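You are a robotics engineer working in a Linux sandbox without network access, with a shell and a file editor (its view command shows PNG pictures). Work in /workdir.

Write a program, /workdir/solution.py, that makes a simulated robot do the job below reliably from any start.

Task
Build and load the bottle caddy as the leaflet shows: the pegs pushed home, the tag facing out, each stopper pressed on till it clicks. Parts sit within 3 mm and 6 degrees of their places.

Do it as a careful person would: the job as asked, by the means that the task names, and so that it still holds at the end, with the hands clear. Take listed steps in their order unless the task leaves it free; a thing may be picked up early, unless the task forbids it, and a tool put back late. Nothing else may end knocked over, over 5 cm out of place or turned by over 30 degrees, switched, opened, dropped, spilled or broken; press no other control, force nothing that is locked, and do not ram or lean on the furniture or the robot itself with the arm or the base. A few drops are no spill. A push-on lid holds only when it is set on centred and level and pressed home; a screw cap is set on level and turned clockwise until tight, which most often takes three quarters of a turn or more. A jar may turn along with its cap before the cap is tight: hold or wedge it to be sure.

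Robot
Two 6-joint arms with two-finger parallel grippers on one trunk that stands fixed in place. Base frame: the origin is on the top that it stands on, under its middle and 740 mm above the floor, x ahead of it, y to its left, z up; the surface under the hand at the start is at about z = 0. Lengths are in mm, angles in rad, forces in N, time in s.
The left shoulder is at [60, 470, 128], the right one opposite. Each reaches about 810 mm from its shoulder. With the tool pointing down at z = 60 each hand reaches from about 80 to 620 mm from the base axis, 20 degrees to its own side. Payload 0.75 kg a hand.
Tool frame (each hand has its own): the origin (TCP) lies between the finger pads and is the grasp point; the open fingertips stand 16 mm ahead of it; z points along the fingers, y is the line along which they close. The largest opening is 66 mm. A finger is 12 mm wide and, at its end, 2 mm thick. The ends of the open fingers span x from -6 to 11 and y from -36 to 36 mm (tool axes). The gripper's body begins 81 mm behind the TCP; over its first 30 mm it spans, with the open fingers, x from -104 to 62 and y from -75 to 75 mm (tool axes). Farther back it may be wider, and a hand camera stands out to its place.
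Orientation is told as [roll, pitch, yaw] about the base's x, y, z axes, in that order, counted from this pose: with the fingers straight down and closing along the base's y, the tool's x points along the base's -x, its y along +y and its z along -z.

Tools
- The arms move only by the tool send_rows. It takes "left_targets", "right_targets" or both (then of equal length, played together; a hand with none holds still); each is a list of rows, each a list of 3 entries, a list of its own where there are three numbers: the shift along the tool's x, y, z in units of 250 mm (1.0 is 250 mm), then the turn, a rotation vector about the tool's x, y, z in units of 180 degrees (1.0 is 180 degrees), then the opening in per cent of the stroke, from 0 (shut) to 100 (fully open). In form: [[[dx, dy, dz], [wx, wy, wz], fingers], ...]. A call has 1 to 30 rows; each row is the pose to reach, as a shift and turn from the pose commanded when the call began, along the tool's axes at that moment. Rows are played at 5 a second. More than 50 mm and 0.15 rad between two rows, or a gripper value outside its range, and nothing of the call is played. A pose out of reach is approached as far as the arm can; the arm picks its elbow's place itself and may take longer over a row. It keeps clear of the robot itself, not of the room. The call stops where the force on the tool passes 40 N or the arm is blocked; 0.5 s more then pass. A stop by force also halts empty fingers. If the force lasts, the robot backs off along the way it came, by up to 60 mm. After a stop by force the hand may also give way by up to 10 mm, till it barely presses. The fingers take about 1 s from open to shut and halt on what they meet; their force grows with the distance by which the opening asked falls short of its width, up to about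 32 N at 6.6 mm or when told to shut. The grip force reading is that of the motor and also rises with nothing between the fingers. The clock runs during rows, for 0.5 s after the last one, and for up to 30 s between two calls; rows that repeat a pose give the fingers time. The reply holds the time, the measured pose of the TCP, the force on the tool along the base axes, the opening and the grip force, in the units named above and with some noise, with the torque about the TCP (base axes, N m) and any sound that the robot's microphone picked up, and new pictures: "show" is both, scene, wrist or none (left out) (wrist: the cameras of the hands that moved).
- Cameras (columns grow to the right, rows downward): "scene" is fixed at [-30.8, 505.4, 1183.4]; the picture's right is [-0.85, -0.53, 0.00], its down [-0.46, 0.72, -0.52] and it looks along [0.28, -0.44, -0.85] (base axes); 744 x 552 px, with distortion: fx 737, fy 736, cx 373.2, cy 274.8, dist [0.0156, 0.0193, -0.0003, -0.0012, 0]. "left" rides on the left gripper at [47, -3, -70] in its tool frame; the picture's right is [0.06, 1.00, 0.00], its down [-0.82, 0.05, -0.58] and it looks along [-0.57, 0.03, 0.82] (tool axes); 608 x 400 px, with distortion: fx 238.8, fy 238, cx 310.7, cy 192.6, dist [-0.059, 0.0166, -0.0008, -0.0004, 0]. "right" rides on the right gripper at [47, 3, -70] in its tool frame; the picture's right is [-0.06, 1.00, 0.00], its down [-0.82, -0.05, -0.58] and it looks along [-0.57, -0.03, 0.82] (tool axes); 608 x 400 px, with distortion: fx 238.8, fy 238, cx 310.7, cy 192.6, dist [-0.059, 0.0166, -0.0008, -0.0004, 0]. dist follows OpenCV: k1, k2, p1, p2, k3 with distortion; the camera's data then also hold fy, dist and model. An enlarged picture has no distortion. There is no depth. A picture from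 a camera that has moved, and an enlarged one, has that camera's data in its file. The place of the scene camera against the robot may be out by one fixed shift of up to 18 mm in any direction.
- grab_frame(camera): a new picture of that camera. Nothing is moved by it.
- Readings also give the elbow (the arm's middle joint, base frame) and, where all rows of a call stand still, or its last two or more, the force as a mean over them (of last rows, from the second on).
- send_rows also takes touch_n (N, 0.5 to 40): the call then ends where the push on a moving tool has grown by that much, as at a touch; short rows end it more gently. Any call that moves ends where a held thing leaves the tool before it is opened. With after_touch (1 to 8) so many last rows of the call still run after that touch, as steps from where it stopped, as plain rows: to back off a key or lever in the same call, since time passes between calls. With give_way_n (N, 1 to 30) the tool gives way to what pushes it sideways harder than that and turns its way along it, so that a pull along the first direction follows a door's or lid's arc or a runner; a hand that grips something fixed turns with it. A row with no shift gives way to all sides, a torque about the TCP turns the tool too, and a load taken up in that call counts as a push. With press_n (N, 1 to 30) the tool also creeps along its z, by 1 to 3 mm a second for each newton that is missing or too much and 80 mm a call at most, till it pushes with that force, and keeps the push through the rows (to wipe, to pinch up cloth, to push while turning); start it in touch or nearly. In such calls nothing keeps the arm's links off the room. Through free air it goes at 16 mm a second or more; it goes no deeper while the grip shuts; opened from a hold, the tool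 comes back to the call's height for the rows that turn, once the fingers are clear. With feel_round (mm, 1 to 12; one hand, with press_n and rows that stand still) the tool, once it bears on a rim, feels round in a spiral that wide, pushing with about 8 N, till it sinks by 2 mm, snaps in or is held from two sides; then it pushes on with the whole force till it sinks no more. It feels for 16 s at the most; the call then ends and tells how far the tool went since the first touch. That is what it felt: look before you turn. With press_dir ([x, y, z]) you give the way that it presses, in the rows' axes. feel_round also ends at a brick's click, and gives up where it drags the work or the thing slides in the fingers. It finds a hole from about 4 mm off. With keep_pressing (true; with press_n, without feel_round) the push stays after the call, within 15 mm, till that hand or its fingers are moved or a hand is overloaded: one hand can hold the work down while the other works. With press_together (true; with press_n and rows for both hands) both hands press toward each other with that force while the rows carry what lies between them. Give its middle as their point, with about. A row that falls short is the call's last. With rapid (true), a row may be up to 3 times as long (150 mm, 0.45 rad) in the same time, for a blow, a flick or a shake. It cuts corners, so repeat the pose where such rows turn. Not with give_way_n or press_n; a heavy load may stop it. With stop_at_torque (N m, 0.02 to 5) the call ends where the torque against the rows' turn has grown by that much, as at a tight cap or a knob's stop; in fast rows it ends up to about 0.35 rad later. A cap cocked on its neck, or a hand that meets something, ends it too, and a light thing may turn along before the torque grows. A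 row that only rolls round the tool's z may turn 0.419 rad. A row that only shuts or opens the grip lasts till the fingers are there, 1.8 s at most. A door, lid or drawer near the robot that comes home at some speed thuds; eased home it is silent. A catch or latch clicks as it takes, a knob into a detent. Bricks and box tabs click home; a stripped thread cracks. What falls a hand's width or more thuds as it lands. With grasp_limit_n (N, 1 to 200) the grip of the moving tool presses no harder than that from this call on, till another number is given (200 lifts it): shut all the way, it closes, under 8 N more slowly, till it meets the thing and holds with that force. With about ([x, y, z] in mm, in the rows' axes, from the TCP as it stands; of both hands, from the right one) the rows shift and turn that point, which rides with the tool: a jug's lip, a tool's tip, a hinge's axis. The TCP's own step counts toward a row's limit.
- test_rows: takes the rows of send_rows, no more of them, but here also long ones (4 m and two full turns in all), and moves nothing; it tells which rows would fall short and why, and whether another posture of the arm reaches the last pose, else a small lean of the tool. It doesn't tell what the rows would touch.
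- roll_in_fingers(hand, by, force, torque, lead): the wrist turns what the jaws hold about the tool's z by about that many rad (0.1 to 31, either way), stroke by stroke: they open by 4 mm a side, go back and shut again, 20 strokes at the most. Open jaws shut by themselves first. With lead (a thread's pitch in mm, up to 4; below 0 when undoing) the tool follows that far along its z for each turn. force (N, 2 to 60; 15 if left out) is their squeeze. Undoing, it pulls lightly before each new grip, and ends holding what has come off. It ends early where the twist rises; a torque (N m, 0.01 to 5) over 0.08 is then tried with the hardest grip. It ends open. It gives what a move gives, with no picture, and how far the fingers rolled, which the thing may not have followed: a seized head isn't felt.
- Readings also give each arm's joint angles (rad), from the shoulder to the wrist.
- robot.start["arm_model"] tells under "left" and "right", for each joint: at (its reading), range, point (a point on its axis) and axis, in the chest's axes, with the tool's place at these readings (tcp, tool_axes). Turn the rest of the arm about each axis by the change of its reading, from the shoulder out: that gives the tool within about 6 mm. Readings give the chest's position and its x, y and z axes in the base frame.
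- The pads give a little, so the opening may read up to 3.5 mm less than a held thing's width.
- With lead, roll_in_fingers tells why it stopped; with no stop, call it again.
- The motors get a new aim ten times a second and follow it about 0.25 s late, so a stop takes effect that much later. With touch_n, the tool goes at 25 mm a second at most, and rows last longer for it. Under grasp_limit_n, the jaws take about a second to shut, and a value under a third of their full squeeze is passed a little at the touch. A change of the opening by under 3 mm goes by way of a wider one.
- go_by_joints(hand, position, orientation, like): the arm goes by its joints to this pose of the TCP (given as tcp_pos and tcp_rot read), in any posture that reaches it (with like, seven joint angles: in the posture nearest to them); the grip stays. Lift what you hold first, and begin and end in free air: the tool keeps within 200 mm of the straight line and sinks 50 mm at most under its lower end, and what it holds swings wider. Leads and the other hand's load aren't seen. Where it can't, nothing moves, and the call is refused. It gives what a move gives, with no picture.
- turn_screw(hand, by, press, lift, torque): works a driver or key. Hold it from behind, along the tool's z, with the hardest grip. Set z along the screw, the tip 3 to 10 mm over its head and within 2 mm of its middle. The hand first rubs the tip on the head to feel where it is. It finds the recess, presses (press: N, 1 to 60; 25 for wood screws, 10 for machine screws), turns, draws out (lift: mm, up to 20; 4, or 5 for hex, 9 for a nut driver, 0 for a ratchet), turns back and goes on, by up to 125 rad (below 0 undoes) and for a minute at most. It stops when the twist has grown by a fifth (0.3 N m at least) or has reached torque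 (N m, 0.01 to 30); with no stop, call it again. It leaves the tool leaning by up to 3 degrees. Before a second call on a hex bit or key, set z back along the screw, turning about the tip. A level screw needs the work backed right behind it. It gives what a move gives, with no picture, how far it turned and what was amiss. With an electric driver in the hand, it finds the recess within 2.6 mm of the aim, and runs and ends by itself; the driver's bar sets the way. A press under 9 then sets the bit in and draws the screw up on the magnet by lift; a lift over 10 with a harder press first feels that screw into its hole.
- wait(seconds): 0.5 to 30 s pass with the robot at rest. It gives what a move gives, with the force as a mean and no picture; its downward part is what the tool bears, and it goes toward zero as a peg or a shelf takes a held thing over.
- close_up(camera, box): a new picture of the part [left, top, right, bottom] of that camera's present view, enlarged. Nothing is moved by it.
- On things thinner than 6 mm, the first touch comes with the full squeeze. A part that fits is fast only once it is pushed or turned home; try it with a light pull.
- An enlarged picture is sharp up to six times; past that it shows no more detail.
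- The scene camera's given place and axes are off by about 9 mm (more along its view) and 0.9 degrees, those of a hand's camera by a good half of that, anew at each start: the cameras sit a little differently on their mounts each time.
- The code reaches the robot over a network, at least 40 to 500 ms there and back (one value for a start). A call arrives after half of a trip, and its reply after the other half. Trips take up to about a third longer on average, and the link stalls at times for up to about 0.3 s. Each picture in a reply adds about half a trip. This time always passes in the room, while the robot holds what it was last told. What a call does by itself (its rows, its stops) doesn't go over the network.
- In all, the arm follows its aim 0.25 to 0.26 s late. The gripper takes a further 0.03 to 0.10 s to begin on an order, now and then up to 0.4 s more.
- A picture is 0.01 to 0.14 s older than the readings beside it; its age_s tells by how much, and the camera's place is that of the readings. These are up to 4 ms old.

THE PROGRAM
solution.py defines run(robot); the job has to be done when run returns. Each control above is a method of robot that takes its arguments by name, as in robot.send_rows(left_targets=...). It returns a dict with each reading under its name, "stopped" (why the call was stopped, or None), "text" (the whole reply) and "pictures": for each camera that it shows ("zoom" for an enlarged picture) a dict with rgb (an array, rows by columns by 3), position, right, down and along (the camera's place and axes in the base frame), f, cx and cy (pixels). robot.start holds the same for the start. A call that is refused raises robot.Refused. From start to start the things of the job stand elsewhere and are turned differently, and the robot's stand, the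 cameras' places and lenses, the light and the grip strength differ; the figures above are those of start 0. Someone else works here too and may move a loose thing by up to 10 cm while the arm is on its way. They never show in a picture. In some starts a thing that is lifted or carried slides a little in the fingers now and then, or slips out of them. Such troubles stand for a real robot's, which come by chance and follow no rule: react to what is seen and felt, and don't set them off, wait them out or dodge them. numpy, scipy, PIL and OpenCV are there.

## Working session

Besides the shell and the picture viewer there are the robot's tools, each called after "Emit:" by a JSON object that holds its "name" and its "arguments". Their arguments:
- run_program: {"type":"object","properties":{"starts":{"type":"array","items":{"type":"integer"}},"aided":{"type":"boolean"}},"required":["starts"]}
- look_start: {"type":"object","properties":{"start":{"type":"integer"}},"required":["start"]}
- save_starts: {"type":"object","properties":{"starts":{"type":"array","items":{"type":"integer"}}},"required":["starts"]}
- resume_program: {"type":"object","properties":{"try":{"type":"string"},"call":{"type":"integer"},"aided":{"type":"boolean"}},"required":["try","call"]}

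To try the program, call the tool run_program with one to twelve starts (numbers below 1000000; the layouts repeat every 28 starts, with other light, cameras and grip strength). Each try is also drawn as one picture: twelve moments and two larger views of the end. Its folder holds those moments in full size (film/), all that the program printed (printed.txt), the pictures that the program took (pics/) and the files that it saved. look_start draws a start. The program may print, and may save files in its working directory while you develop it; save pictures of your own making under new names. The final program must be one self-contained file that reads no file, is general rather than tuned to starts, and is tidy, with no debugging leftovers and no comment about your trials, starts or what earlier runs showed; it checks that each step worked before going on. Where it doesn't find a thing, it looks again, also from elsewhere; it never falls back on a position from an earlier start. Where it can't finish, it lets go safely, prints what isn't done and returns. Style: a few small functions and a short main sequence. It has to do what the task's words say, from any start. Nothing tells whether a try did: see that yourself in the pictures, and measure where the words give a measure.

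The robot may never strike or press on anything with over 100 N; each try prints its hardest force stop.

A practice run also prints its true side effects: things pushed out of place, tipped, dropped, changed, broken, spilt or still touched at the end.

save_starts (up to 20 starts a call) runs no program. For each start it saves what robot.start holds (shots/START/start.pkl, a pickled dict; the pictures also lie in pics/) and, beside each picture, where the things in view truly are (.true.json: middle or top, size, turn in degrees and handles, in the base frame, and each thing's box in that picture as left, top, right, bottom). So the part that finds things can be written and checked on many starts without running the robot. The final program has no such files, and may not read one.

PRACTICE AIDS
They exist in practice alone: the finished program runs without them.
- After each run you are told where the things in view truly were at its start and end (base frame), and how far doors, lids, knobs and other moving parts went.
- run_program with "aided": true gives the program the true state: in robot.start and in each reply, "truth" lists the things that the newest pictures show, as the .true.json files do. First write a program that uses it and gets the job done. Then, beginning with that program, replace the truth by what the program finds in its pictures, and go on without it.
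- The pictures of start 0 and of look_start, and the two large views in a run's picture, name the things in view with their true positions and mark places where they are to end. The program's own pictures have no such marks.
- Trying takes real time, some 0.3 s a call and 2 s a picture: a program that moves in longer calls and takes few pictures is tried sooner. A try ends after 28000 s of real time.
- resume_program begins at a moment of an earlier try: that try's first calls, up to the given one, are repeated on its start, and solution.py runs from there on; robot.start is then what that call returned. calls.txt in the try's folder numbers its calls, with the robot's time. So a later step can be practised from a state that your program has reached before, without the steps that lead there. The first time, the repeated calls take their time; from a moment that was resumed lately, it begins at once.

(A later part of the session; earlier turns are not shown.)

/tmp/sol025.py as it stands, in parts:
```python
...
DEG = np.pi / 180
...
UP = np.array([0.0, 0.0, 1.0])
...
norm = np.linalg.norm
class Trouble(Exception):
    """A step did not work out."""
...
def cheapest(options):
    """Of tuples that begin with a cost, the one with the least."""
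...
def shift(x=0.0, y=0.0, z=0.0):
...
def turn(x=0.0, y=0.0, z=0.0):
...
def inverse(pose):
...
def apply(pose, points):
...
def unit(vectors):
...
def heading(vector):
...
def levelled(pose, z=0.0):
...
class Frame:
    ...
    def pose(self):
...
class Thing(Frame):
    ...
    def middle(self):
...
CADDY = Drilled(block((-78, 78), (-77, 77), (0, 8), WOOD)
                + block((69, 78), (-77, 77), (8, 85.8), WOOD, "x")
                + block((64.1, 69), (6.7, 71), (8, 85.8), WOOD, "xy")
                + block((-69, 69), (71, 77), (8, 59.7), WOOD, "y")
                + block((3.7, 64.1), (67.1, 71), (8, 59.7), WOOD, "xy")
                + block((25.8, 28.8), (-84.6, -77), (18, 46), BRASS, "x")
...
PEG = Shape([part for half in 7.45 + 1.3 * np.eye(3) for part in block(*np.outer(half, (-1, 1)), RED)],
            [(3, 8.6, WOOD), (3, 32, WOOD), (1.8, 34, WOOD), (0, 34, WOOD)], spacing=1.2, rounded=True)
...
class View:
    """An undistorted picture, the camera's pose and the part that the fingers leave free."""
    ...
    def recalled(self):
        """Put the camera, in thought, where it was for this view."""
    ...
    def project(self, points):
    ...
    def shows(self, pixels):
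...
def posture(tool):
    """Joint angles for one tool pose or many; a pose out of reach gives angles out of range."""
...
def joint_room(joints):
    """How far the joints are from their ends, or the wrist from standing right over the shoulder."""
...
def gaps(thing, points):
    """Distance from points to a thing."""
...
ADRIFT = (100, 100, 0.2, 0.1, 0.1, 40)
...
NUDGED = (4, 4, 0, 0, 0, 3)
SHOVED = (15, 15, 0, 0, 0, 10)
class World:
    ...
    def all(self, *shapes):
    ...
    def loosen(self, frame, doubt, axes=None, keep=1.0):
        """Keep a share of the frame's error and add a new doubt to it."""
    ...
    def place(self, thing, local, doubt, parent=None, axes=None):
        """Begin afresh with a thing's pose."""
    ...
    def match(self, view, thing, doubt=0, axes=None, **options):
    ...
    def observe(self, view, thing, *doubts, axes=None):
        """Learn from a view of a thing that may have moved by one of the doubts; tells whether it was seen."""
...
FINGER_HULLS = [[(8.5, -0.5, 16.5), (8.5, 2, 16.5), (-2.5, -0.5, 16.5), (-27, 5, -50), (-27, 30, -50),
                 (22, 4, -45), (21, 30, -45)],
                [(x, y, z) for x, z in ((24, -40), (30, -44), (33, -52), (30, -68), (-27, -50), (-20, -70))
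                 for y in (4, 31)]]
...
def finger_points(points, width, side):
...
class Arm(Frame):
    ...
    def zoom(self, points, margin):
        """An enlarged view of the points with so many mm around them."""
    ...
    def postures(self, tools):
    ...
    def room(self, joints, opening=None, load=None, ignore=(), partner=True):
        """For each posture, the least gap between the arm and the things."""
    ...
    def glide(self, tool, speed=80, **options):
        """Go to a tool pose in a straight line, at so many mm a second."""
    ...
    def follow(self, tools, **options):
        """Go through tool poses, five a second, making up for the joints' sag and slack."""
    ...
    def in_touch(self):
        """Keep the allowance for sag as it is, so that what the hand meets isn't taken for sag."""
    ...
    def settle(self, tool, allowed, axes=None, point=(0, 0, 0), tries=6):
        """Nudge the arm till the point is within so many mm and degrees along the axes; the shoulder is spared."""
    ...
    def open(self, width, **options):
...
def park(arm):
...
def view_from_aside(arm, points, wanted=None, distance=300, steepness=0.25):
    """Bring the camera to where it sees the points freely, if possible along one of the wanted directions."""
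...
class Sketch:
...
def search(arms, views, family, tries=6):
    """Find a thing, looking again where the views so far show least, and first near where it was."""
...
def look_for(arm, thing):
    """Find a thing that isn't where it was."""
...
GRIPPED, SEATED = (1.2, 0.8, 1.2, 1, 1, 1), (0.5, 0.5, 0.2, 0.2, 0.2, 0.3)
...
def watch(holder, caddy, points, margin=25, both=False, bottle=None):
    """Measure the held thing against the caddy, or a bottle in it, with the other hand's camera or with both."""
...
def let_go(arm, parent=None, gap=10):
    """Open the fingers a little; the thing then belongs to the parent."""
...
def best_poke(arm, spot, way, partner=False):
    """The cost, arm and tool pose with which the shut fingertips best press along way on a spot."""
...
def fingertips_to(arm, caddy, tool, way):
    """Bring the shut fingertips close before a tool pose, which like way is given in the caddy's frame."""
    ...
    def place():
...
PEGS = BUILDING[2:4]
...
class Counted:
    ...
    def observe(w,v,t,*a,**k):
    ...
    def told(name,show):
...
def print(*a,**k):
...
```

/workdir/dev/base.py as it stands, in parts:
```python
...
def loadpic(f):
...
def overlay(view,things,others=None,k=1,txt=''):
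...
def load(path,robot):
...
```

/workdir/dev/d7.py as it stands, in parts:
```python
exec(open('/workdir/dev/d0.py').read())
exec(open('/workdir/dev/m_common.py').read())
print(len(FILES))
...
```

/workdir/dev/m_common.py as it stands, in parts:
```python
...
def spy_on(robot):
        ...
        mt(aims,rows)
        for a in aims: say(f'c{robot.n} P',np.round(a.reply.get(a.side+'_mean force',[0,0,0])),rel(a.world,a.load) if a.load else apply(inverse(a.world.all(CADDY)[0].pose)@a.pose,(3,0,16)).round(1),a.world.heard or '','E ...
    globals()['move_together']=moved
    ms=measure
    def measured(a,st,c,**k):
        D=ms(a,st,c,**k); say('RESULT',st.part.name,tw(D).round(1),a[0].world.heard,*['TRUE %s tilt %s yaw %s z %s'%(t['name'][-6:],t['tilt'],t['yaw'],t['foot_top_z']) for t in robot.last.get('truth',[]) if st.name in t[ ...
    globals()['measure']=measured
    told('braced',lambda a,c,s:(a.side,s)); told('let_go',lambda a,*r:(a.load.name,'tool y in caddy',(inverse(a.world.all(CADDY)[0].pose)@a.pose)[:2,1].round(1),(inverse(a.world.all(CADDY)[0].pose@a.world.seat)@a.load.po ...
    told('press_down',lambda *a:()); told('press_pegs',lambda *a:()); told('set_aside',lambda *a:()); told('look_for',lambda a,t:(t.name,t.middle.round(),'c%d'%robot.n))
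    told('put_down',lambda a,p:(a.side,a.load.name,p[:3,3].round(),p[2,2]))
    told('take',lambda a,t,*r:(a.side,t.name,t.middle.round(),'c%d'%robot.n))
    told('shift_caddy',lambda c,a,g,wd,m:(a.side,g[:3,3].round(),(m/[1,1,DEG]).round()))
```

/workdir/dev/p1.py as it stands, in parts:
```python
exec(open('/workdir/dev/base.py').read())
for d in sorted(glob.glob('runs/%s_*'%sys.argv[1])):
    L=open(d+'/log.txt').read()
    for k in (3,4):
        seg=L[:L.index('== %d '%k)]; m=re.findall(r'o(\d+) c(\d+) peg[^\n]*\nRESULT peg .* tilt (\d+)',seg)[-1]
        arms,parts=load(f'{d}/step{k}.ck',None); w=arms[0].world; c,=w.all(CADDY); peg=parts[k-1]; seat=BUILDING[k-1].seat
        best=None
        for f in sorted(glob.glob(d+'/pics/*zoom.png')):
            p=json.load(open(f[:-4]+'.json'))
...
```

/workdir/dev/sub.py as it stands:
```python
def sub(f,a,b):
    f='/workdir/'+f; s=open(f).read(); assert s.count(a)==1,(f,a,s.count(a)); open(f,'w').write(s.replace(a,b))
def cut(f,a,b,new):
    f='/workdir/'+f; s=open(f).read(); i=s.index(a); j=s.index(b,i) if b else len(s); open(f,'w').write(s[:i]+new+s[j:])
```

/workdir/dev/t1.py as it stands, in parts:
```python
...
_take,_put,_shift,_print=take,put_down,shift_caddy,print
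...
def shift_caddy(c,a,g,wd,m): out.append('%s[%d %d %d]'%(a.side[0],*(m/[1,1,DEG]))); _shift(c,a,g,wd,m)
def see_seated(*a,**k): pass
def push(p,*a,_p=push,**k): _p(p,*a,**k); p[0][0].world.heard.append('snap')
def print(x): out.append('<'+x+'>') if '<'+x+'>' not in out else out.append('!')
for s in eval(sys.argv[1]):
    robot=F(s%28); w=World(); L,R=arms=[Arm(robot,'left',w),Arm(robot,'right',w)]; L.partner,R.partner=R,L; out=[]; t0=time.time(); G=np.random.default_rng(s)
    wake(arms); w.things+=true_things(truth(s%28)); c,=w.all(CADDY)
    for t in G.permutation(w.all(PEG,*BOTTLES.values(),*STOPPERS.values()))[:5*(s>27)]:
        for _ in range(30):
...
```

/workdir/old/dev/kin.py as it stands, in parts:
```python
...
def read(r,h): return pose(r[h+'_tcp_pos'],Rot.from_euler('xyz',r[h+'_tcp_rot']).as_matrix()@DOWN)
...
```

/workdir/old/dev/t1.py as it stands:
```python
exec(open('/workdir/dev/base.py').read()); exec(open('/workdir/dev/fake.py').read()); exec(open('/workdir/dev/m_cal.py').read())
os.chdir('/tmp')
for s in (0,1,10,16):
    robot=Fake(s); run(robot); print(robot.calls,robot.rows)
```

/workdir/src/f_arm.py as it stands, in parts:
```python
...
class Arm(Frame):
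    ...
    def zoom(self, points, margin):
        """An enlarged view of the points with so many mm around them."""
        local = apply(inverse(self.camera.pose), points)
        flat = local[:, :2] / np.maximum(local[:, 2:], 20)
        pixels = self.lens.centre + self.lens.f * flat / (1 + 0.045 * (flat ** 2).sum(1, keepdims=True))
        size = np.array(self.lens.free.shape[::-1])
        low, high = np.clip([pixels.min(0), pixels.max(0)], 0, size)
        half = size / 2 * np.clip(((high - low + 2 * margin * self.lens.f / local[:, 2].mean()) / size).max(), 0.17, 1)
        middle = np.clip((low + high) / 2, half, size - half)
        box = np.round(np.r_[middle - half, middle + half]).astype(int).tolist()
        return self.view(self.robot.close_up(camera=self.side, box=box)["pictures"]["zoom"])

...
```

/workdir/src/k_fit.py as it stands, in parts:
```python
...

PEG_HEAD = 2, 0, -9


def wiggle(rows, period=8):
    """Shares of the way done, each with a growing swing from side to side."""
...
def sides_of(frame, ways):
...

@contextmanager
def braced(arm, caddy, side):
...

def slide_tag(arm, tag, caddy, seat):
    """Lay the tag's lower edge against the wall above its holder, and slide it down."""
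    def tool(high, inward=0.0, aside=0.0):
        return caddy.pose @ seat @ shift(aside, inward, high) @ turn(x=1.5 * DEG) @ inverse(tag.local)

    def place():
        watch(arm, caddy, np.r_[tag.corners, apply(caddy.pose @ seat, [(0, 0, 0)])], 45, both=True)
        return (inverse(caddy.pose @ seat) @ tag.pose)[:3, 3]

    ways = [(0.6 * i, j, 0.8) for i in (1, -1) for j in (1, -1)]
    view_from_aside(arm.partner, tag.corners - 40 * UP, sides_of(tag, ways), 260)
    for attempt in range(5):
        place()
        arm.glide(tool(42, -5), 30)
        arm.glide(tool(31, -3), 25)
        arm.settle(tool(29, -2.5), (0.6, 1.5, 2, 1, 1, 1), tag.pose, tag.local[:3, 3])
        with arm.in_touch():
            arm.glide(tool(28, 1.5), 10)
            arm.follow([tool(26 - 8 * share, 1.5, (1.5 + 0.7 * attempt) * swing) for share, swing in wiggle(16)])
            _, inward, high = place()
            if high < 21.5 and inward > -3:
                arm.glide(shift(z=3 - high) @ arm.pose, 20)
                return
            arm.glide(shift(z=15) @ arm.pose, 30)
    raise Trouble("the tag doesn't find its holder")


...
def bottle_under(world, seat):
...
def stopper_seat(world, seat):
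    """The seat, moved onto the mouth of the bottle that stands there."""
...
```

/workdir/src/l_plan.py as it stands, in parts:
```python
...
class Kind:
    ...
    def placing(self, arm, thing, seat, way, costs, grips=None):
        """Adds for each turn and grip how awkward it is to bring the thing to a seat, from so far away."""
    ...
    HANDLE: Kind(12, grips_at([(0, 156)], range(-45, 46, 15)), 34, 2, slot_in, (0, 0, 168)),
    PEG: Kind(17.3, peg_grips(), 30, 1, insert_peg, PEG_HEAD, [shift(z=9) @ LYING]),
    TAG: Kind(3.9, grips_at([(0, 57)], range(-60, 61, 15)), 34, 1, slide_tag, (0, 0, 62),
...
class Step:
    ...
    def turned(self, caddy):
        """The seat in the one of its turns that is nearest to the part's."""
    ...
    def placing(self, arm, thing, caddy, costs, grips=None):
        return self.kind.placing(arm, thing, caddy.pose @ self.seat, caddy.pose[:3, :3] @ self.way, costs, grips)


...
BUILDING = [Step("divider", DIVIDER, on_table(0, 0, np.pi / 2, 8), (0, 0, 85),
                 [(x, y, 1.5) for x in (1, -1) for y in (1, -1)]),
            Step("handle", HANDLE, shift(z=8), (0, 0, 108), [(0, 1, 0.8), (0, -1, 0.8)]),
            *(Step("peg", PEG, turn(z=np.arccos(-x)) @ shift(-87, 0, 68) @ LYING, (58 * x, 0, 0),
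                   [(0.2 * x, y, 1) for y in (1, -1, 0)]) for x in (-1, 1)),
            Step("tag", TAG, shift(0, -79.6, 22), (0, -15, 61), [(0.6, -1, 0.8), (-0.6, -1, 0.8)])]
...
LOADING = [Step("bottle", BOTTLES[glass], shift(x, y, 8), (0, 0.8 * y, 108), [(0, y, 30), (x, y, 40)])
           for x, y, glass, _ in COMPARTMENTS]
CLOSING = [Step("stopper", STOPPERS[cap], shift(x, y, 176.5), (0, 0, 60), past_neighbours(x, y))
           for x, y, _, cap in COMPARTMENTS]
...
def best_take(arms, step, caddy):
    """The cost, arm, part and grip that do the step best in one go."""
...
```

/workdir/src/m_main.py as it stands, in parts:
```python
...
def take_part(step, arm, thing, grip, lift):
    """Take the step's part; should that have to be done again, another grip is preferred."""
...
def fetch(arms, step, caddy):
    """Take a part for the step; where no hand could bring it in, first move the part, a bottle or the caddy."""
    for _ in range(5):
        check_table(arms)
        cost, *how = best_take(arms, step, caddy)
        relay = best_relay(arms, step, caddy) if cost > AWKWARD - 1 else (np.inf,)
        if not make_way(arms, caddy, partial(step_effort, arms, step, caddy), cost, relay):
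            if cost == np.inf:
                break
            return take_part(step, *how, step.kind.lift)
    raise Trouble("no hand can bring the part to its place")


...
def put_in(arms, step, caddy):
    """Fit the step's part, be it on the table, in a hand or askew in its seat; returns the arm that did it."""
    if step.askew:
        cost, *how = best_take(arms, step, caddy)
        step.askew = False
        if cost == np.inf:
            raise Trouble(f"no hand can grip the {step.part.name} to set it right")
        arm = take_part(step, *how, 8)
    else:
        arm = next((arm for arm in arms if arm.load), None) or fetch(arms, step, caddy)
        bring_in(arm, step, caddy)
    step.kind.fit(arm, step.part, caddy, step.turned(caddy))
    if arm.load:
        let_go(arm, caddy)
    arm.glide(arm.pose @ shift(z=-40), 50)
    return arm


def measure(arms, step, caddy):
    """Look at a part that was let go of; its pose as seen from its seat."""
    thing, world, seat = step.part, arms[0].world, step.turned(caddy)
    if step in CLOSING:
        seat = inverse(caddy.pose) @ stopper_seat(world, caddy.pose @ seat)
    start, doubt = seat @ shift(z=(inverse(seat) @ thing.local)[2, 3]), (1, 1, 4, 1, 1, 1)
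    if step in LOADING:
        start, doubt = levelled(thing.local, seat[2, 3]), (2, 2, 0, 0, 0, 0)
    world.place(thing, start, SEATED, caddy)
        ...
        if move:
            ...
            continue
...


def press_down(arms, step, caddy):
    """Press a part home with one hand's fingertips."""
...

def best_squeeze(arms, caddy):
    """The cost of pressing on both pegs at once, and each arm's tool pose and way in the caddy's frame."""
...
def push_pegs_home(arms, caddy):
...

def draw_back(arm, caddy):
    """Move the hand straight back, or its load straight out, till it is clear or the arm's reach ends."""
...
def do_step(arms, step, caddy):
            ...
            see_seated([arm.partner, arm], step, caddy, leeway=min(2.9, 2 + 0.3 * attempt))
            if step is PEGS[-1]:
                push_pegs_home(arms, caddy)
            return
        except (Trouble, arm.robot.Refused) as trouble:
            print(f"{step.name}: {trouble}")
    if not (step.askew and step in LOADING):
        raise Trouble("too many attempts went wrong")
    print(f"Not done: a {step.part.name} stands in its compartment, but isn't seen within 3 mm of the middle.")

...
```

```bash
cd /workdir; cat > dev/p2.py <<'E'
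exec(open('/workdir/dev/base.py').read())
ims=[]
for d in sys.argv[1:]:
    L=open(d+'/log.txt').read(); T=re.findall(r'RESULT peg .* tilt (\d+)',L)[-2:]
    arms,parts=load(f'{d}/step4.ck',None); w=arms[0].world; c,=w.all(CADDY)
    n0=len(re.findall('close_up',''.join(open(d+'/calls.txt').readlines()[:int(re.search(r'== 4 \S+ (\d+)',L)[1])])))
    last={}
    for f in sorted(glob.glob(d+'/pics/*zoom.png'),key=lambda f:int(f.split('/')[-1].split('_')[0]))[n0:n0+60]:
        p=loadpic(f); a=min(arms,key=lambda a:0 if p.get('camera',p.get('of',''))==a.side else 1) if 0 else None
        V=View(p); a=min(arms,key=lambda a:-joint_room(posture(inverse(a.shoulder)@V.told@inverse(a.mount))))
        keep=[(fr,fr.local.copy(),getattr(fr,'offsets',None)) for fr in w.frames]; cov=w.cover.copy()
        v=View(p,a.camera).recalled()
        for hull,side in itertools.product(FINGER_HULLS,(1,-1)):
            cv2.fillConvexPoly(v.free,cv2.convexHull(np.clip(v.project(apply(a.pose,finger_points(hull,66,side))),-3e4,3e4).astype(np.int32)),0)
        for k in (0,1):
            peg=parts[2+k]; seat=PEGS[k].seat; e=apply(inverse(c.pose),v.pose[:3,3])-seat[:3,3]; u=unit(e)*(np.sign(seat[0,3]),1,1)
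            if u[0]<-0.1 or norm(u-last.get(k,0))<0.1 or not v.shows(v.project(peg.corners)).all() or not w.observe(v,c,NUDGED): continue
            last[k]=u; out=[]; S=[]
            for roll in (-15,-8,0,8,15):
                w.place(peg,seat@shift(0.7,0,9)@turn(y=-3.5*DEG)@shift(z=-9)@turn(z=roll*DEG),SEATED,c)
                M=w.match(v,peg,(0.3,0.3,2,.5,.5,.5),peg.pose); out.append('%.2f'%M.share); S.append(M)
            print(d[-3:],k,'true',T[k].rjust(2),*out,M.count,u,'px/mm %.1f'%(v.f/norm(e)))
            x,y=v.project(peg.pose[:3,3]); r=22*v.f/norm(e); im=overlay(v,[S[2].found],[c],3)
            ims.append(cv2.putText(cv2.resize(cv2.getRectSubPix(im,(int(6*r),int(6*r)),(3*x,3*y)),(250,250)),f'{d[-3:]} {k} t{T[k]}',(3,14),0,.5,(0,255,255)))
        w.cover=cov
        for fr,l,o in keep:
            fr.local=l
            if o is not None: fr.offsets=o
ims=ims[:24]; ims+=[0*ims[0]]*(-len(ims)%6)
cv2.imwrite('v/a.png',np.vstack([np.hstack(ims[i:i+6]) for i in range(0,len(ims),6)]))
E
rm -f v/a.png; python3 dev/p2.py runs/025_*
```

```text
147 1 true 15 0.80 0.77 0.81 0.65 0.68 85 [0.02 0.84 0.54] px/mm 1.1
147 0 true 15 0.87 0.87 0.88 0.90 0.90 109 [ 0.1  -0.69  0.71] px/mm 0.9
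147 0 true 15 0.51 0.49 0.61 0.87 0.90 86 [0.51 0.02 0.86] px/mm 1.2
147 0 true 15 0.79 0.78 0.81 0.81 0.82 79 [ 0.06 -0.64  0.76] px/mm 1.2
147 1 true 15 0.95 0.95 0.92 0.84 0.64 83 [0.4  0.56 0.73] px/mm 1.3
147 1 true 15 0.94 0.93 0.72 0.68 0.63 46 [-0.04  0.39  0.92] px/mm 1.5
162 1 true 15 0.79 0.82 0.79 0.71 0.72 92 [ 0.1  -0.85  0.51] px/mm 1.4
162 0 true 15 0.49 0.59 0.61 0.97 0.98 84 [ 0.49 -0.22  0.84] px/mm 1.1
162 0 true 15 0.92 0.88 0.91 0.88 0.84 88 [ 0.22 -0.59  0.78] px/mm 1.0
163 0 true 15 0.85 0.91 0.90 0.92 0.91 88 [ 0.22 -0.69  0.69] px/mm 0.9
163 1 true 15 0.95 0.99 0.70 0.63 0.60 83 [ 0.48 -0.2   0.85] px/mm 1.1
164 1 true  4 0.62 0.70 0.87 0.81 0.78 87 [ 0.32 -0.24  0.91] px/mm 1.3
164 1 true  4 0.51 0.65 0.56 0.54 0.54 84 [ 0.29 -0.02  0.96] px/mm 1.3
164 1 true  4 0.71 0.89 0.97 0.99 0.97 101 [0.56 0.66 0.49] px/mm 1.0
164 0 true 15 0.53 0.42 0.61 0.80 0.75 93 [0.35 0.15 0.92] px/mm 1.1
164 1 true  4 0.75 0.76 0.94 0.94 0.94 50 [-0.05  0.4   0.91] px/mm 1.5
164 0 true 15 0.83 0.93 0.93 0.88 0.89 55 [ 0.02 -0.09  1.  ] px/mm 1.0
165 0 true 15 0.80 0.74 0.55 0.46 0.44 97 [0.49 0.03 0.87] px/mm 1.1
165 1 true 16 0.94 0.88 0.85 0.54 0.56 96 [0.5  0.31 0.81] px/mm 1.0
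165 1 true 16 0.75 0.66 0.66 0.63 0.51 99 [0.36 0.32 0.88] px/mm 1.2
166 1 true 16 0.78 0.78 0.76 0.71 0.59 90 [ 0.18 -0.77  0.61] px/mm 1.8
166 0 true  7 0.72 0.65 0.71 0.92 0.98 46 [-0.07 -0.41  0.91] px/mm 1.5
166 1 true 16 0.96 0.95 0.71 0.69 0.72 81 [-0.07 -0.4   0.91] px/mm 1.5
166 0 true  7 0.92 0.94 0.92 0.88 0.86 91 [ 0.13 -0.64  0.76] px/mm 0.9
170 1 true 16 0.33 0.44 0.58 0.82 0.91 98 [0.82 0.18 0.54] px/mm 1.2
170 0 true 16 0.67 0.87 0.87 0.89 0.86 102 [0.18 0.54 0.82] px/mm 1.0
170 0 true 16 0.90 0.94 0.92 0.90 0.85 105 [ 0.17 -0.73  0.67] px/mm 1.0
171 1 true 16 0.27 0.32 0.36 0.75 0.93 91 [ 0.65 -0.08  0.76] px/mm 2.5
171 0 true  9 0.54 0.63 0.78 0.98 0.87 95 [0.38 0.19 0.91] px/mm 1.1
171 1 true 16 0.69 0.72 0.84 0.93 0.94 33 [ 0.44 -0.77  0.47] px/mm 1.4
171 0 true  9 0.57 0.57 0.74 0.80 0.86 102 [0.44 0.38 0.81] px/mm 1.0
172 0 true 14 0.86 0.79 0.65 0.52 0.47 98 [0.58 0.06 0.81] px/mm 1.1
172 1 true 17 0.52 0.60 0.83 0.90 0.86 102 [0.59 0.38 0.71] px/mm 1.0
172 1 true 17 0.64 0.56 0.60 0.88 0.83 95 [0.3  0.38 0.87] px/mm 1.4
173 0 true 15 0.46 0.55 0.80 0.77 0.82 102 [0.45 0.36 0.81] px/mm 1.0
173 0 true 15 0.62 0.55 0.65 0.76 0.74 91 [ 0.46 -0.36  0.81] px/mm 1.0
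173 0 true 15 0.54 0.52 0.66 0.75 0.74 89 [0.23 0.21 0.95] px/mm 1.1
176 0 true 10 0.76 0.77 0.74 0.86 0.87 93 [ 0.19 -0.46  0.87] px/mm 1.0
```

View /workdir/v/a.png

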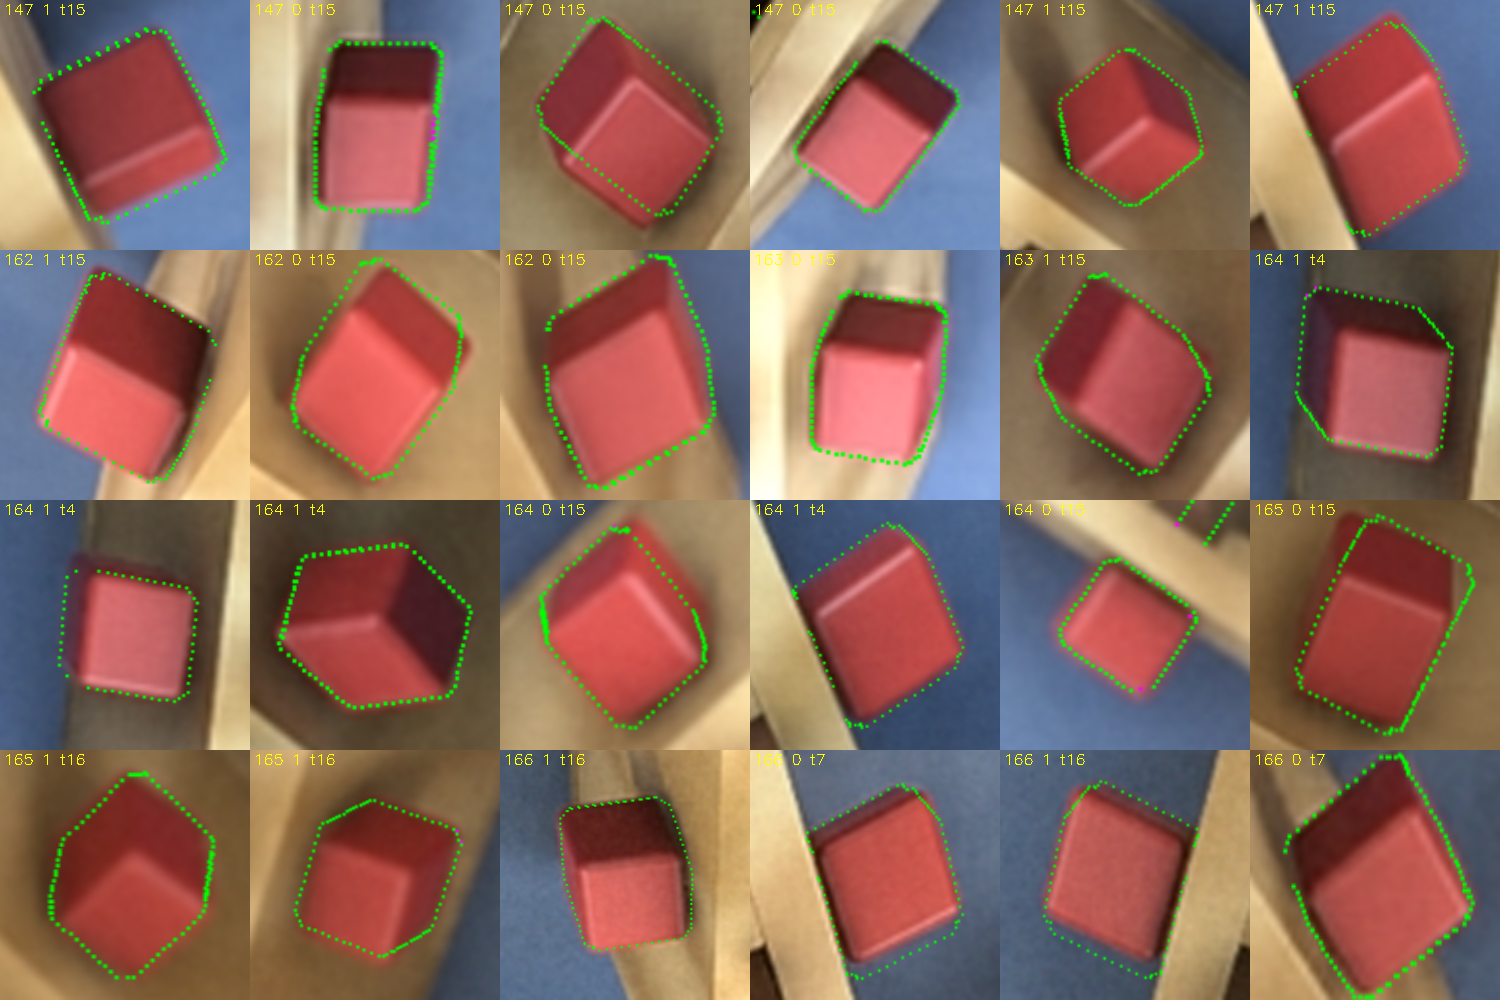

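```bash
cd /workdir; cat > /tmp/e.py <<'E'
exec(open('/workdir/dev/sub.py').read())
cut('src/k_fit.py','@contextmanager','def slide_tag','''def best_brace(arm, caddy, side, partner=False):
    """The cost, arm and tool pose that best hold one end wall of the caddy, at or beside its peg hole."""
    return cheapest(best_poke(arm, apply(caddy.pose, (78 * side, y, 75)), -side * caddy.pose[:3, 0], partner)
                    for y in (0, -30, 30))


@contextmanager
def braced(arm, caddy, side):
    """Hold the fingertips against one end of the caddy for a while; gives that push, if the hand reaches there."""
    cost, _, tool = best_brace(arm, caddy, side, partner=True)
    if cost == np.inf:
        yield []
        return
    tool, way = inverse(caddy.pose) @ tool, np.array([-side, 0, 0])
    fingertips_to(arm, caddy, tool, way)
    yield [(arm, caddy.pose @ tool, caddy.pose[:3, :3] @ way)]
    arm.glide(caddy.pose @ shift(*-35 * way) @ tool, 40)


def insert_peg(arm, peg, caddy, seat):
    """Line the pin up with its hole, and push it home while the other hand keeps the caddy from sliding."""
    def tool(out, aside=0.0, up=0.0):
        return caddy.pose @ seat @ shift(up, aside, -out) @ inverse(peg.local)

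    def look_on():
        view_from_aside(arm.partner, points, sides_of(caddy, [(0.3 * side, 1, 0.5), (0.3 * side, -1, 0.5)]), 280)

    def left_out():
        watch(arm, caddy, np.r_[peg.corners, points], 35, both=True)
        return -(inverse(caddy.pose @ seat) @ peg.pose)[2, 3]

    def feel_in(start, end, width, rows):
        with arm.in_touch():
            arm.follow([tool(start + (end - start) * share, width * swing, width * np.sin(3 * np.pi * share))
                        for share, swing in wiggle(rows, 6)])

    def find_hole():
        for attempt in range(5):
            arm.glide(tool(32), 30)
            left_out()
            arm.settle(tool(29), (0.7, 0.7, 2, 1.5, 1.5, 3), peg.pose, apply(peg.local, (0, 0, 34)))
            feel_in(27, 18, attempt, 24 if attempt else 6)
            if left_out() < 22.5:
                return
            with arm.in_touch():
                arm.glide(shift(*-12 * peg.pose[:3, 2]) @ arm.pose, 30)
        raise Trouble("the peg doesn't find its hole")

    points, side = apply(caddy.pose @ seat, np.outer((5, -15, -35), UP)), np.sign(seat[0, 3])
    look_on()
    if left_out() > 15:
        find_hole()
        push([(arm, tool(7), (caddy.pose @ seat)[:3, 2])], most=26, beyond=0)
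    for attempt in range(4):
        out = left_out()
        with braced(arm.partner, caddy, -side) as brace:
            if out > 10.5:
                feel_in(out, out - 2, 1.3, 12)
            push([(arm, tool(0), (caddy.pose @ seat)[:3, 2]), *brace], most=18, beyond=12 * len(brace))
            if out < 10.5 + 0.7 * attempt:
                let_go(arm, caddy, gap=26)
                return
        look_on()
    raise Trouble("the peg sticks")


''')
sub('src/k_fit.py','''PEG_HEAD = 2, 0, -9


''','')
sub('src/l_plan.py','insert_peg, PEG_HEAD,','insert_peg, (0, 0, -9),')
sub('src/l_plan.py','''[(0.2 * x, y, 1) for y in (1, -1, 0)])''','''[(0.8 * x, 0, 1)])''')
sub('src/m_main.py','''    cost, *how = best_take(arms, step, caddy)
        step.askew = False''','''    cost, *how = best_take(arms, step, caddy)
        step.askew = False''')
sub('src/m_main.py','take_part(step, *how, 8)','take_part(step, *how, 0 if step in PEGS else 8)')
cut('src/m_main.py','def measure(','def press_down','''def expected(step, caddy):
    """The seat of a part that was let go of, the pose in which it has likely come to rest, and the doubt of that."""
    thing, seat = step.part, step.turned(caddy)
    if step in LOADING:
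        return seat, levelled(thing.local, seat[2, 3]), (2, 2, 0, 0, 0, 0)
    rest = seat @ shift(z=(inverse(seat) @ thing.local)[2, 3])
    if step in PEGS:
        return seat, rest @ shift(1.2) @ turn(y=-3.5 * DEG), (0, 0.3, 4, 1, 0.7, 10)
    return seat, rest, (1, 1, 4, 1, 1, 1)


def measure(arms, step, caddy):
    """Look at a part that was let go of; its pose as seen from its seat."""
    thing, world = step.part, arms[0].world
    seat, rest, doubt = expected(step, caddy)
    if step in CLOSING:
        seat, rest = (inverse(caddy.pose) @ stopper_seat(world, caddy.pose @ pose) for pose in (seat, rest))
    world.place(thing, rest, SEATED, caddy)
    spot = apply(thing.pose, [step.kind.press_spot])
    looks = [(arm, True) for arm in arms[::-1]] if step in PEGS else itertools.product(arms, (False, True))
    for arm, move in looks:
        if move:
            park(arm.partner)
            view_from_aside(arm, spot, sides_of(caddy, step.sides), 170 if step in PEGS else 300)
        view = arm.zoom(thing.corners, 45)
        if not move and (gaps(thing, view.pose[None, :3, 3])[0] < 170 or not view.shows(view.project(spot)).all()):
            continue
        place_seen = world.observe(view, caddy, 0, NUDGED, SHOVED)
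        place_seen |= step in CLOSING and world.observe(view, bottle_under(world, thing.pose))
        if place_seen and world.observe(view, thing, doubt, (3, 3, 15, 8, 8, 3), axes=thing.pose):
            return inverse(seat) @ thing.local
    try:
        look_for(arms[0], world.place(thing, levelled(thing.pose), ADRIFT))
    except Lost:
        world.place(thing, rest, SEATED, caddy)
    raise Trouble(f"the {thing.name} isn't seen in its place")


''')
cut('src/m_main.py','def best_squeeze(','def draw_back','''def is_askew(step, offset, leeway):
    """Whether a part has to be gripped again to be set right."""
    if step in PEGS:
        return offset[2, 3] < 0.3 - leeway or abs(heading(offset[:3, 0])) > 1.8 * leeway * DEG
    if step in LOADING:
        return norm(offset[:3, 3]) > leeway
    return step in CLOSING and offset[2, 2] < np.cos(9 * DEG)


def see_seated(arms, step, caddy, leeway):
    """Check that a part sits in its place, and press it home if it stands too high or hasn't clicked."""
    for pressed in range(3):
        offset = measure(arms, step, caddy)
        step.askew = is_askew(step, offset, leeway)
        if step.askew:
            break
        if step in CLOSING:
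            leeway = 3.5 if step.heard[-1:] == ["snap"] else 1.5 if pressed else -np.inf
        if step in PEGS or offset[2, 3] < leeway:
            if step in BUILDING:
                arms[0].world.place(step.part, step.turned(caddy), SEATED, caddy)
            return
        arm = press_down(arms, step, caddy)
        arms = [arm.partner, arm]
    raise Trouble(f"the {step.part.name} doesn't sit right")


''')
sub('src/m_main.py','''            if step is PEGS[-1]:
                push_pegs_home(arms, caddy)
''','')
sub('src/m_main.py','''    if not (step.askew and step in LOADING):
        raise Trouble("too many attempts went wrong")
    print(f"Not done: a {step.part.name} stands in its compartment, but isn't seen within 3 mm of the middle.")''','''    if not step.askew:
        raise Trouble("too many attempts went wrong")
    print(f"Not done: a {step.part.name} is put in, but isn't seen within 3 mm and 6 degrees of its place.")''')
sub('src/k_fit.py','''                let_go(arm, caddy, gap=26)
''','''                let_go(arm, caddy, gap=26)
                arm.world.place(peg, seat, SEATED, arm.world.loosen(caddy, NUDGED))
''')
sub('dev/m_common.py',"told('press_pegs',lambda *a:()); ","")
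sub('dev/t1.py','''def see_seated(*a,**k): pass''','''def see_seated(*a,**k): pass
def best_brace(a,c,side,partner=False,_b=best_brace):
    r=_b(a,c,side,partner)
    if partner:
        h=a.partner; T=c.pose@PEGS[int(side<0)].seat@inverse(h.load.local)
        out.append('B%.1f/%d(%s lean%d room%.1f)'%(r[0],apply(inverse(c.pose)@r[2],(3,0,16))[1],h.side[0],np.arcsin(h.pose[:3,2]@h.load.pose[:3,2])/DEG,h.room(h.postures(T),17,partner=False)))
    return r''')
E
python3 /tmp/e.py; (timeout 570 python3 dev/t1.py "range(0,28,2)" > /tmp/t1a.txt 2>&1 & timeout 570 python3 dev/t1.py "range(1,28,2)" > /tmp/t1b.txt 2>&1; wait); cat /tmp/t1a.txt /tmp/t1b.txt | sort -n
```

```text
0 l[-16 -14 -7] l>ing B0.9/29(r lean15 room2.8) B1.5/29(l lean15 room2.8) l[-7 20 15] 15s
1 l[-11 14 11] B3.1/30(l lean14 room2.8) l[22 -12 -7] B3.2/30(l lean14 room2.8) f2 r>sto 20s
2 B1.4/0(l lean30 room4.4) l[9 24 6] f5 l>ing B1.5/30(r lean14 room2.8) r>bot 34s
3 B1.3/30(l lean30 room4.4) l>ing B1.0/-30(r lean15 room2.8) 13s
4 l[-24 7 -8] l>ing B1.8/-29(r lean14 room2.8) l>ing B3.1/-30(l lean14 room2.8) 13s
5 B1.9/-29(l lean15 room2.8) l[0 30 -11] l>ing B1.0/29(r lean14 room2.8) 21s
6 l[-16 -1 -27] l>ing B1.0/29(r lean15 room2.8) B1.7/-30(l lean30 room4.4) l[-1 7 16] 13s
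7 B1.7/-30(l lean14 room2.8) r[-22 19 -17] f4 l>ing B1.0/-29(r lean14 room2.8) 16s
8 B1.3/-29(l lean14 room2.8) l>ing B1.0/-29(r lean15 room2.8) 17s
9 l[-10 17 -10] l>ing B0.9/-29(r lean14 room2.8) B1.1/29(l lean29 room4.4) r>bot r>bot 23s
10 l[-30 -1 26] B1.6/29(l lean15 room2.8) Binf/0(l lean14 room2.8) 16s
11 B1.7/30(l lean14 room2.8) l[6 16 14] l>ing B1.4/30(r lean14 room2.8) r>bot ? ? 16s
12 B1.6/-29(l lean15 room2.8) l>ing B0.9/-29(r lean15 room2.8) 15s
13 B5.4/-29(l lean14 room2.8) l[31 14 27] l>ing B1.2/29(r lean30 room3.9) r>sto 15s
14 r[-19 0 12] r[0 -24 -16] l>ing B1.1/29(r lean15 room2.8) B2.1/-30(l lean29 room4.4) 23s
15 l[1 13 19] B1.0/-30(l lean14 room2.9) f13 l>ing Binf/0(l lean14 room2.9) 14s
16 B2.4/-30(l lean14 room2.8) l[-12 14 -10] l>ing B1.0/-29(r lean14 room2.8) r>bot 18s
17 r[8 18 -12] l>ing B1.0/-29(r lean14 room2.8) B1.2/30(l lean29 room4.4) 19s
18 l>ing B1.6/-30(r lean15 room2.8) B1.5/-30(l lean14 room2.8) 22s
19 B3.0/-30(l lean14 room2.8) r[2 2 15] B1.9/30(l lean14 room2.8) 11s
20 B3.6/0(l lean15 room2.8) l[20 23 -27] l>ing B1.1/-29(r lean15 room2.8) 16s
21 Binf/0(l lean15 room2.8) f8 B1.5/-29(l lean14 room2.8) r>sto ? 17s
22 B1.3/-29(l lean14 room2.8) f5 l>ing B1.3/29(r lean14 room2.8) 14s
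23 B1.0/-29(l lean29 room4.4) l>ing B1.1/-29(r lean14 room2.8) 19s
24 B1.8/29(l lean15 room2.8) l[5 1 17] l>ing Binf/0(l lean14 room2.8) 16s
25 l>ing B1.4/0(r lean14 room2.8) l>ing B1.1/29(l lean14 room2.8) 21s
26 B1.2/-29(l lean14 room2.8) l>ing B1.2/29(r lean15 room2.8) r>bot 20s
27 l[-10 4 19] B1.0/0(l lean14 room2.8) l>ing Binf/0(l lean14 room2.8) r>bot 19s
```

```bash
cd /workdir; cat > /tmp/e.py <<'E'
exec(open('/workdir/dev/sub.py').read())
sub('dev/t1.py','''    return r
def push''','''        if r[0]>2.3: _print(' ',s,c.pose[:2,3],apply(c.pose,(78*side,0,0))[:2],*['\\n     '+' '.join('%.1f'%best_poke(a,apply(c.pose,(x*side,y,z)),-side*c.pose[:3,0],p)[0] for x,y,z in [(78,-60,75),(78,-30,75),(78,0,75),(78,30,75),(78,60,75),(3,-45,66),(3,45,66),(3,-60,66),(3,60,66)]) for p in (False,True)])
    return r
def push''')
E
python3 /tmp/e.py; (timeout 570 python3 dev/t1.py "range(0,28,2)" > /tmp/t1a.txt 2>&1 & timeout 570 python3 dev/t1.py "range(1,28,2)" > /tmp/t1b.txt 2>&1; wait); cat /tmp/t1a.txt /tmp/t1b.txt | grep "^ "
```

```text
  4 [246.29  69.86] [276.11  -2.21] 
     2.9 3.1 inf 3.3 3.7 inf 5.8 inf 5.2 
     2.9 3.1 inf 3.3 3.7 inf inf inf 5.2
  10 [215.49  73.12] [276.7  121.46] 
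     inf inf inf inf inf inf inf inf 6.3 
     inf inf inf inf inf inf inf inf inf
  16 [295.74  86.34] [282.2    9.53] 
     2.3 2.4 3.3 3.8 4.1 inf inf 5.4 inf 
     2.3 2.4 3.3 3.8 4.1 inf inf 5.4 inf
  20 [339.61   7.83] [315.51 -66.36] 
     4.9 4.8 3.6 inf 3.2 inf inf 5.8 inf 
     4.9 4.8 3.6 inf 3.2 inf inf inf inf
  24 [196.83  77.73] [249.5  135.26] 
     inf inf inf inf inf inf inf inf inf 
     inf inf inf inf inf inf inf inf inf
  1 [217.25  20.91] [140.32   7.99] 
     3.8 3.4 3.1 3.1 2.1 inf 5.8 inf 5.7 
     3.8 3.4 3.1 3.1 2.1 inf inf inf inf
  1 [239.41   8.62] [317.34  11.86] 
     4.3 4.1 inf 3.2 3.0 6.5 5.8 inf 5.6 
     4.3 4.1 inf 3.2 3.0 inf 6.1 inf 5.9
  13 [321.77  26.54] [312.27 -50.88] 
     5.2 5.4 inf inf 1.8 5.8 inf 5.5 inf 
     5.2 5.4 inf inf 1.8 inf inf 5.5 inf
  15 [313.03  39.68] [377.24  83.96] 
     inf inf inf inf inf inf 6.2 inf 6.0 
     inf inf inf inf inf inf 6.3 inf inf
  19 [244.6  -16.22] [322.18  -8.07] 
     3.6 3.0 3.0 inf 3.9 5.8 inf 5.6 6.3 
     3.6 3.0 3.0 inf 3.9 inf inf inf inf
  21 [196.71  57.03] [259.01 103.98] 
     inf inf inf inf inf inf inf 5.8 inf 
     inf inf inf inf inf inf inf inf inf
  27 [313.71  77.03] [384.01 110.82] 
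     inf inf inf inf inf inf inf inf 5.7 
     inf inf inf inf inf inf inf inf 5.7
```

```bash
cd /workdir; cat > /tmp/e.py <<'E'
exec(open('/workdir/dev/sub.py').read())
s=open('/workdir/dev/t1.py').read(); i=s.index('        if r[0]>2.3'); j=s.index('    return r\ndef push'); open('/workdir/dev/t1.py','w').write(s[:i]+s[j:])
cut('src/k_fit.py','def best_brace','@contextmanager','''def best_brace(arm, caddy, side, partner=False):
    """The cost, arm and tool pose that best hold one end wall of the caddy, beside its peg hole."""
    return cheapest(best_poke(arm, apply(caddy.pose, (78 * side, y, 75)), -side * caddy.pose[:3, 0], partner)
                    for y in (-32, 32))


''')
sub('src/l_plan.py','''        return self.kind.placing(arm, thing, caddy.pose @ self.seat, caddy.pose[:3, :3] @ self.way, costs, grips)
''','''        costs = self.kind.placing(arm, thing, caddy.pose @ self.seat, caddy.pose[:3, :3] @ self.way, costs, grips)
        if self.shape is PEG and np.isfinite(costs).any():
            costs += best_brace(arm.partner, caddy, -np.sign(self.way[0]))[0] ** 2 / 8
        return costs
''')
E
python3 /tmp/e.py; (timeout 575 python3 dev/t1.py "range(0,44,2)" > /tmp/t1a.txt 2>&1 & timeout 575 python3 dev/t1.py "range(1,44,2)" > /tmp/t1b.txt 2>&1; wait); cat /tmp/t1a.txt /tmp/t1b.txt | sort -n | sed 's/ lean//g; s/ room[0-9.]*//g'
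```

```text
0 l[-19 12 -7] l>ing B0.9/31(r14) B1.5/31(l15) 22s
1 l[-9 -9 -17] l>ing B1.0/-32(r14) B1.9/31(l14) f2 r>sto 28s
2 B1.4/31(l29) l[17 10 -8] l[11 21 -4] l[3 20 8] l[-12 -5 -14] f0 l>ing <peg: no hand can bring the part to its place> B0.9/32(r14) 80s
3 B1.3/32(l30) l>ing B1.0/-31(r14) 18s
4 l[-8 12 12] l>ing B1.2/32(r14) l>ing B2.0/-32(l14) 20s
5 B1.8/-32(l15) l[-11 24 -3] l>ing B1.1/32(r15) 19s
6 l[-21 10 -19] l>ing B0.9/31(r15) B1.8/-32(l29) 23s
7 B1.7/-32(l14) r[-19 28 -31] f13 l>ing B1.1/-31(r15) 26s
8 B1.3/-31(l15) l>ing B1.0/-31(r14) 22s
9 l[-22 10 -11] l>ing B1.0/-32(r14) B1.1/32(l29) r>bot 23s
10 l[1 -23 0] l[-3 -5 15] B1.6/31(l14) l>ing B1.1/-32(r14) 23s
11 B1.7/32(l15) l[-12 6 -17] l>ing B1.0/32(r15) ? ? 19s
12 B1.6/-31(l14) l>ing B0.9/-31(r15) 21s
13 B4.6/31(l14) l[32 20 32] l>ing B1.4/31(r15) r>sto 28s
14 r[-25 24 9] r[-15 -6 -17] l>ing B1.1/32(r15) B1.8/32(l29) r[5 11 14] 30s
15 l[0 4 15] B0.9/-32(l14) f13 l>ing B1.4/-31(r15) 16s
16 B2.4/-32(l15) l[13 22 -2] l>ing B1.0/31(r14) r>bot 24s
17 r[23 7 -11] l>ing B1.6/31(r15) B1.3/31(l30) 22s
18 l>ing B1.6/-32(r15) B1.5/-32(l14) 24s
19 B3.2/-32(l14) r[-18 13 -21] l>ing B1.3/32(r15) 34s
20 B4.8/-31(l15) l[32 -14 39] l>ing B1.2/32(r15) 25s
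21 l>ing B1.0/32(r15) B1.5/-31(l14) r>sto ? 24s
22 B1.3/-32(l15) f5 l>ing B1.3/31(r14) 19s
23 B1.0/-31(l30) l>ing B1.1/-31(r14) 19s
24 B1.8/31(l15) l[20 12 -1] r>ing B1.0/-32(r15) 21s
25 l>ing B1.4/32(r15) l>ing <peg: the right camera can't get a view> l>ing ! l>ing ! l>ing ! l>ing B1.1/31(l14) 22s
26 B1.1/-31(l14) l>ing B1.2/31(r14) r>bot 21s
27 l[-18 13 6] B1.1/32(l14) l>ing B1.7/-32(r15) 19s
28 l[11 1 -18] l>ing B1.0/31(r15) B1.2/31(l15) l[-24 37 14] 25s
29 l[-11 -10 -13] l>ing B1.5/-32(r14) l[-8 -1 -15] B1.7/-32(l29) f2 r>sto 43s
30 B1.4/31(l15) l>ing B1.3/32(r14) 22s
31 B1.3/32(l15) l>ing B1.0/-31(r14) 16s
32 l[10 11 -16] l>ing B1.4/-31(r14) l>ing B2.2/31(l15) 20s
33 B1.8/-32(l15) l[-12 -13 -19] l>ing B0.9/32(r14) 26s
34 l[-5 11 -22] l>ing B0.9/32(r15) l>ing B2.3/32(l15) l[-21 13 9] 24s
35 l>ing B1.7/-32(l14) r[-17 18 -22] f7 l>ing B1.1/-32(r14) 24s
36 B1.3/-31(l14) l>ing B1.0/-31(r15) 26s
37 l[-8 17 -14] l>ing B1.0/-32(r15) B1.2/31(l14) r>bot r>bot 30s
38 l[4 -10 35] B1.1/32(l15) l>ing B1.0/-31(r38) 28s
39 B1.7/32(l15) l[24 7 4] l>ing B1.0/31(r15) r>bot ? ? 28s
40 B1.6/-31(l14) l>ing B0.9/-31(r14) 22s
41 B1.7/31(l14) l[17 27 4] l>ing B0.9/32(r14) r>sto 25s
43 l[-12 1 16] B1.0/-31(l14) f13 l>ing B1.3/-31(r15) 28s
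```

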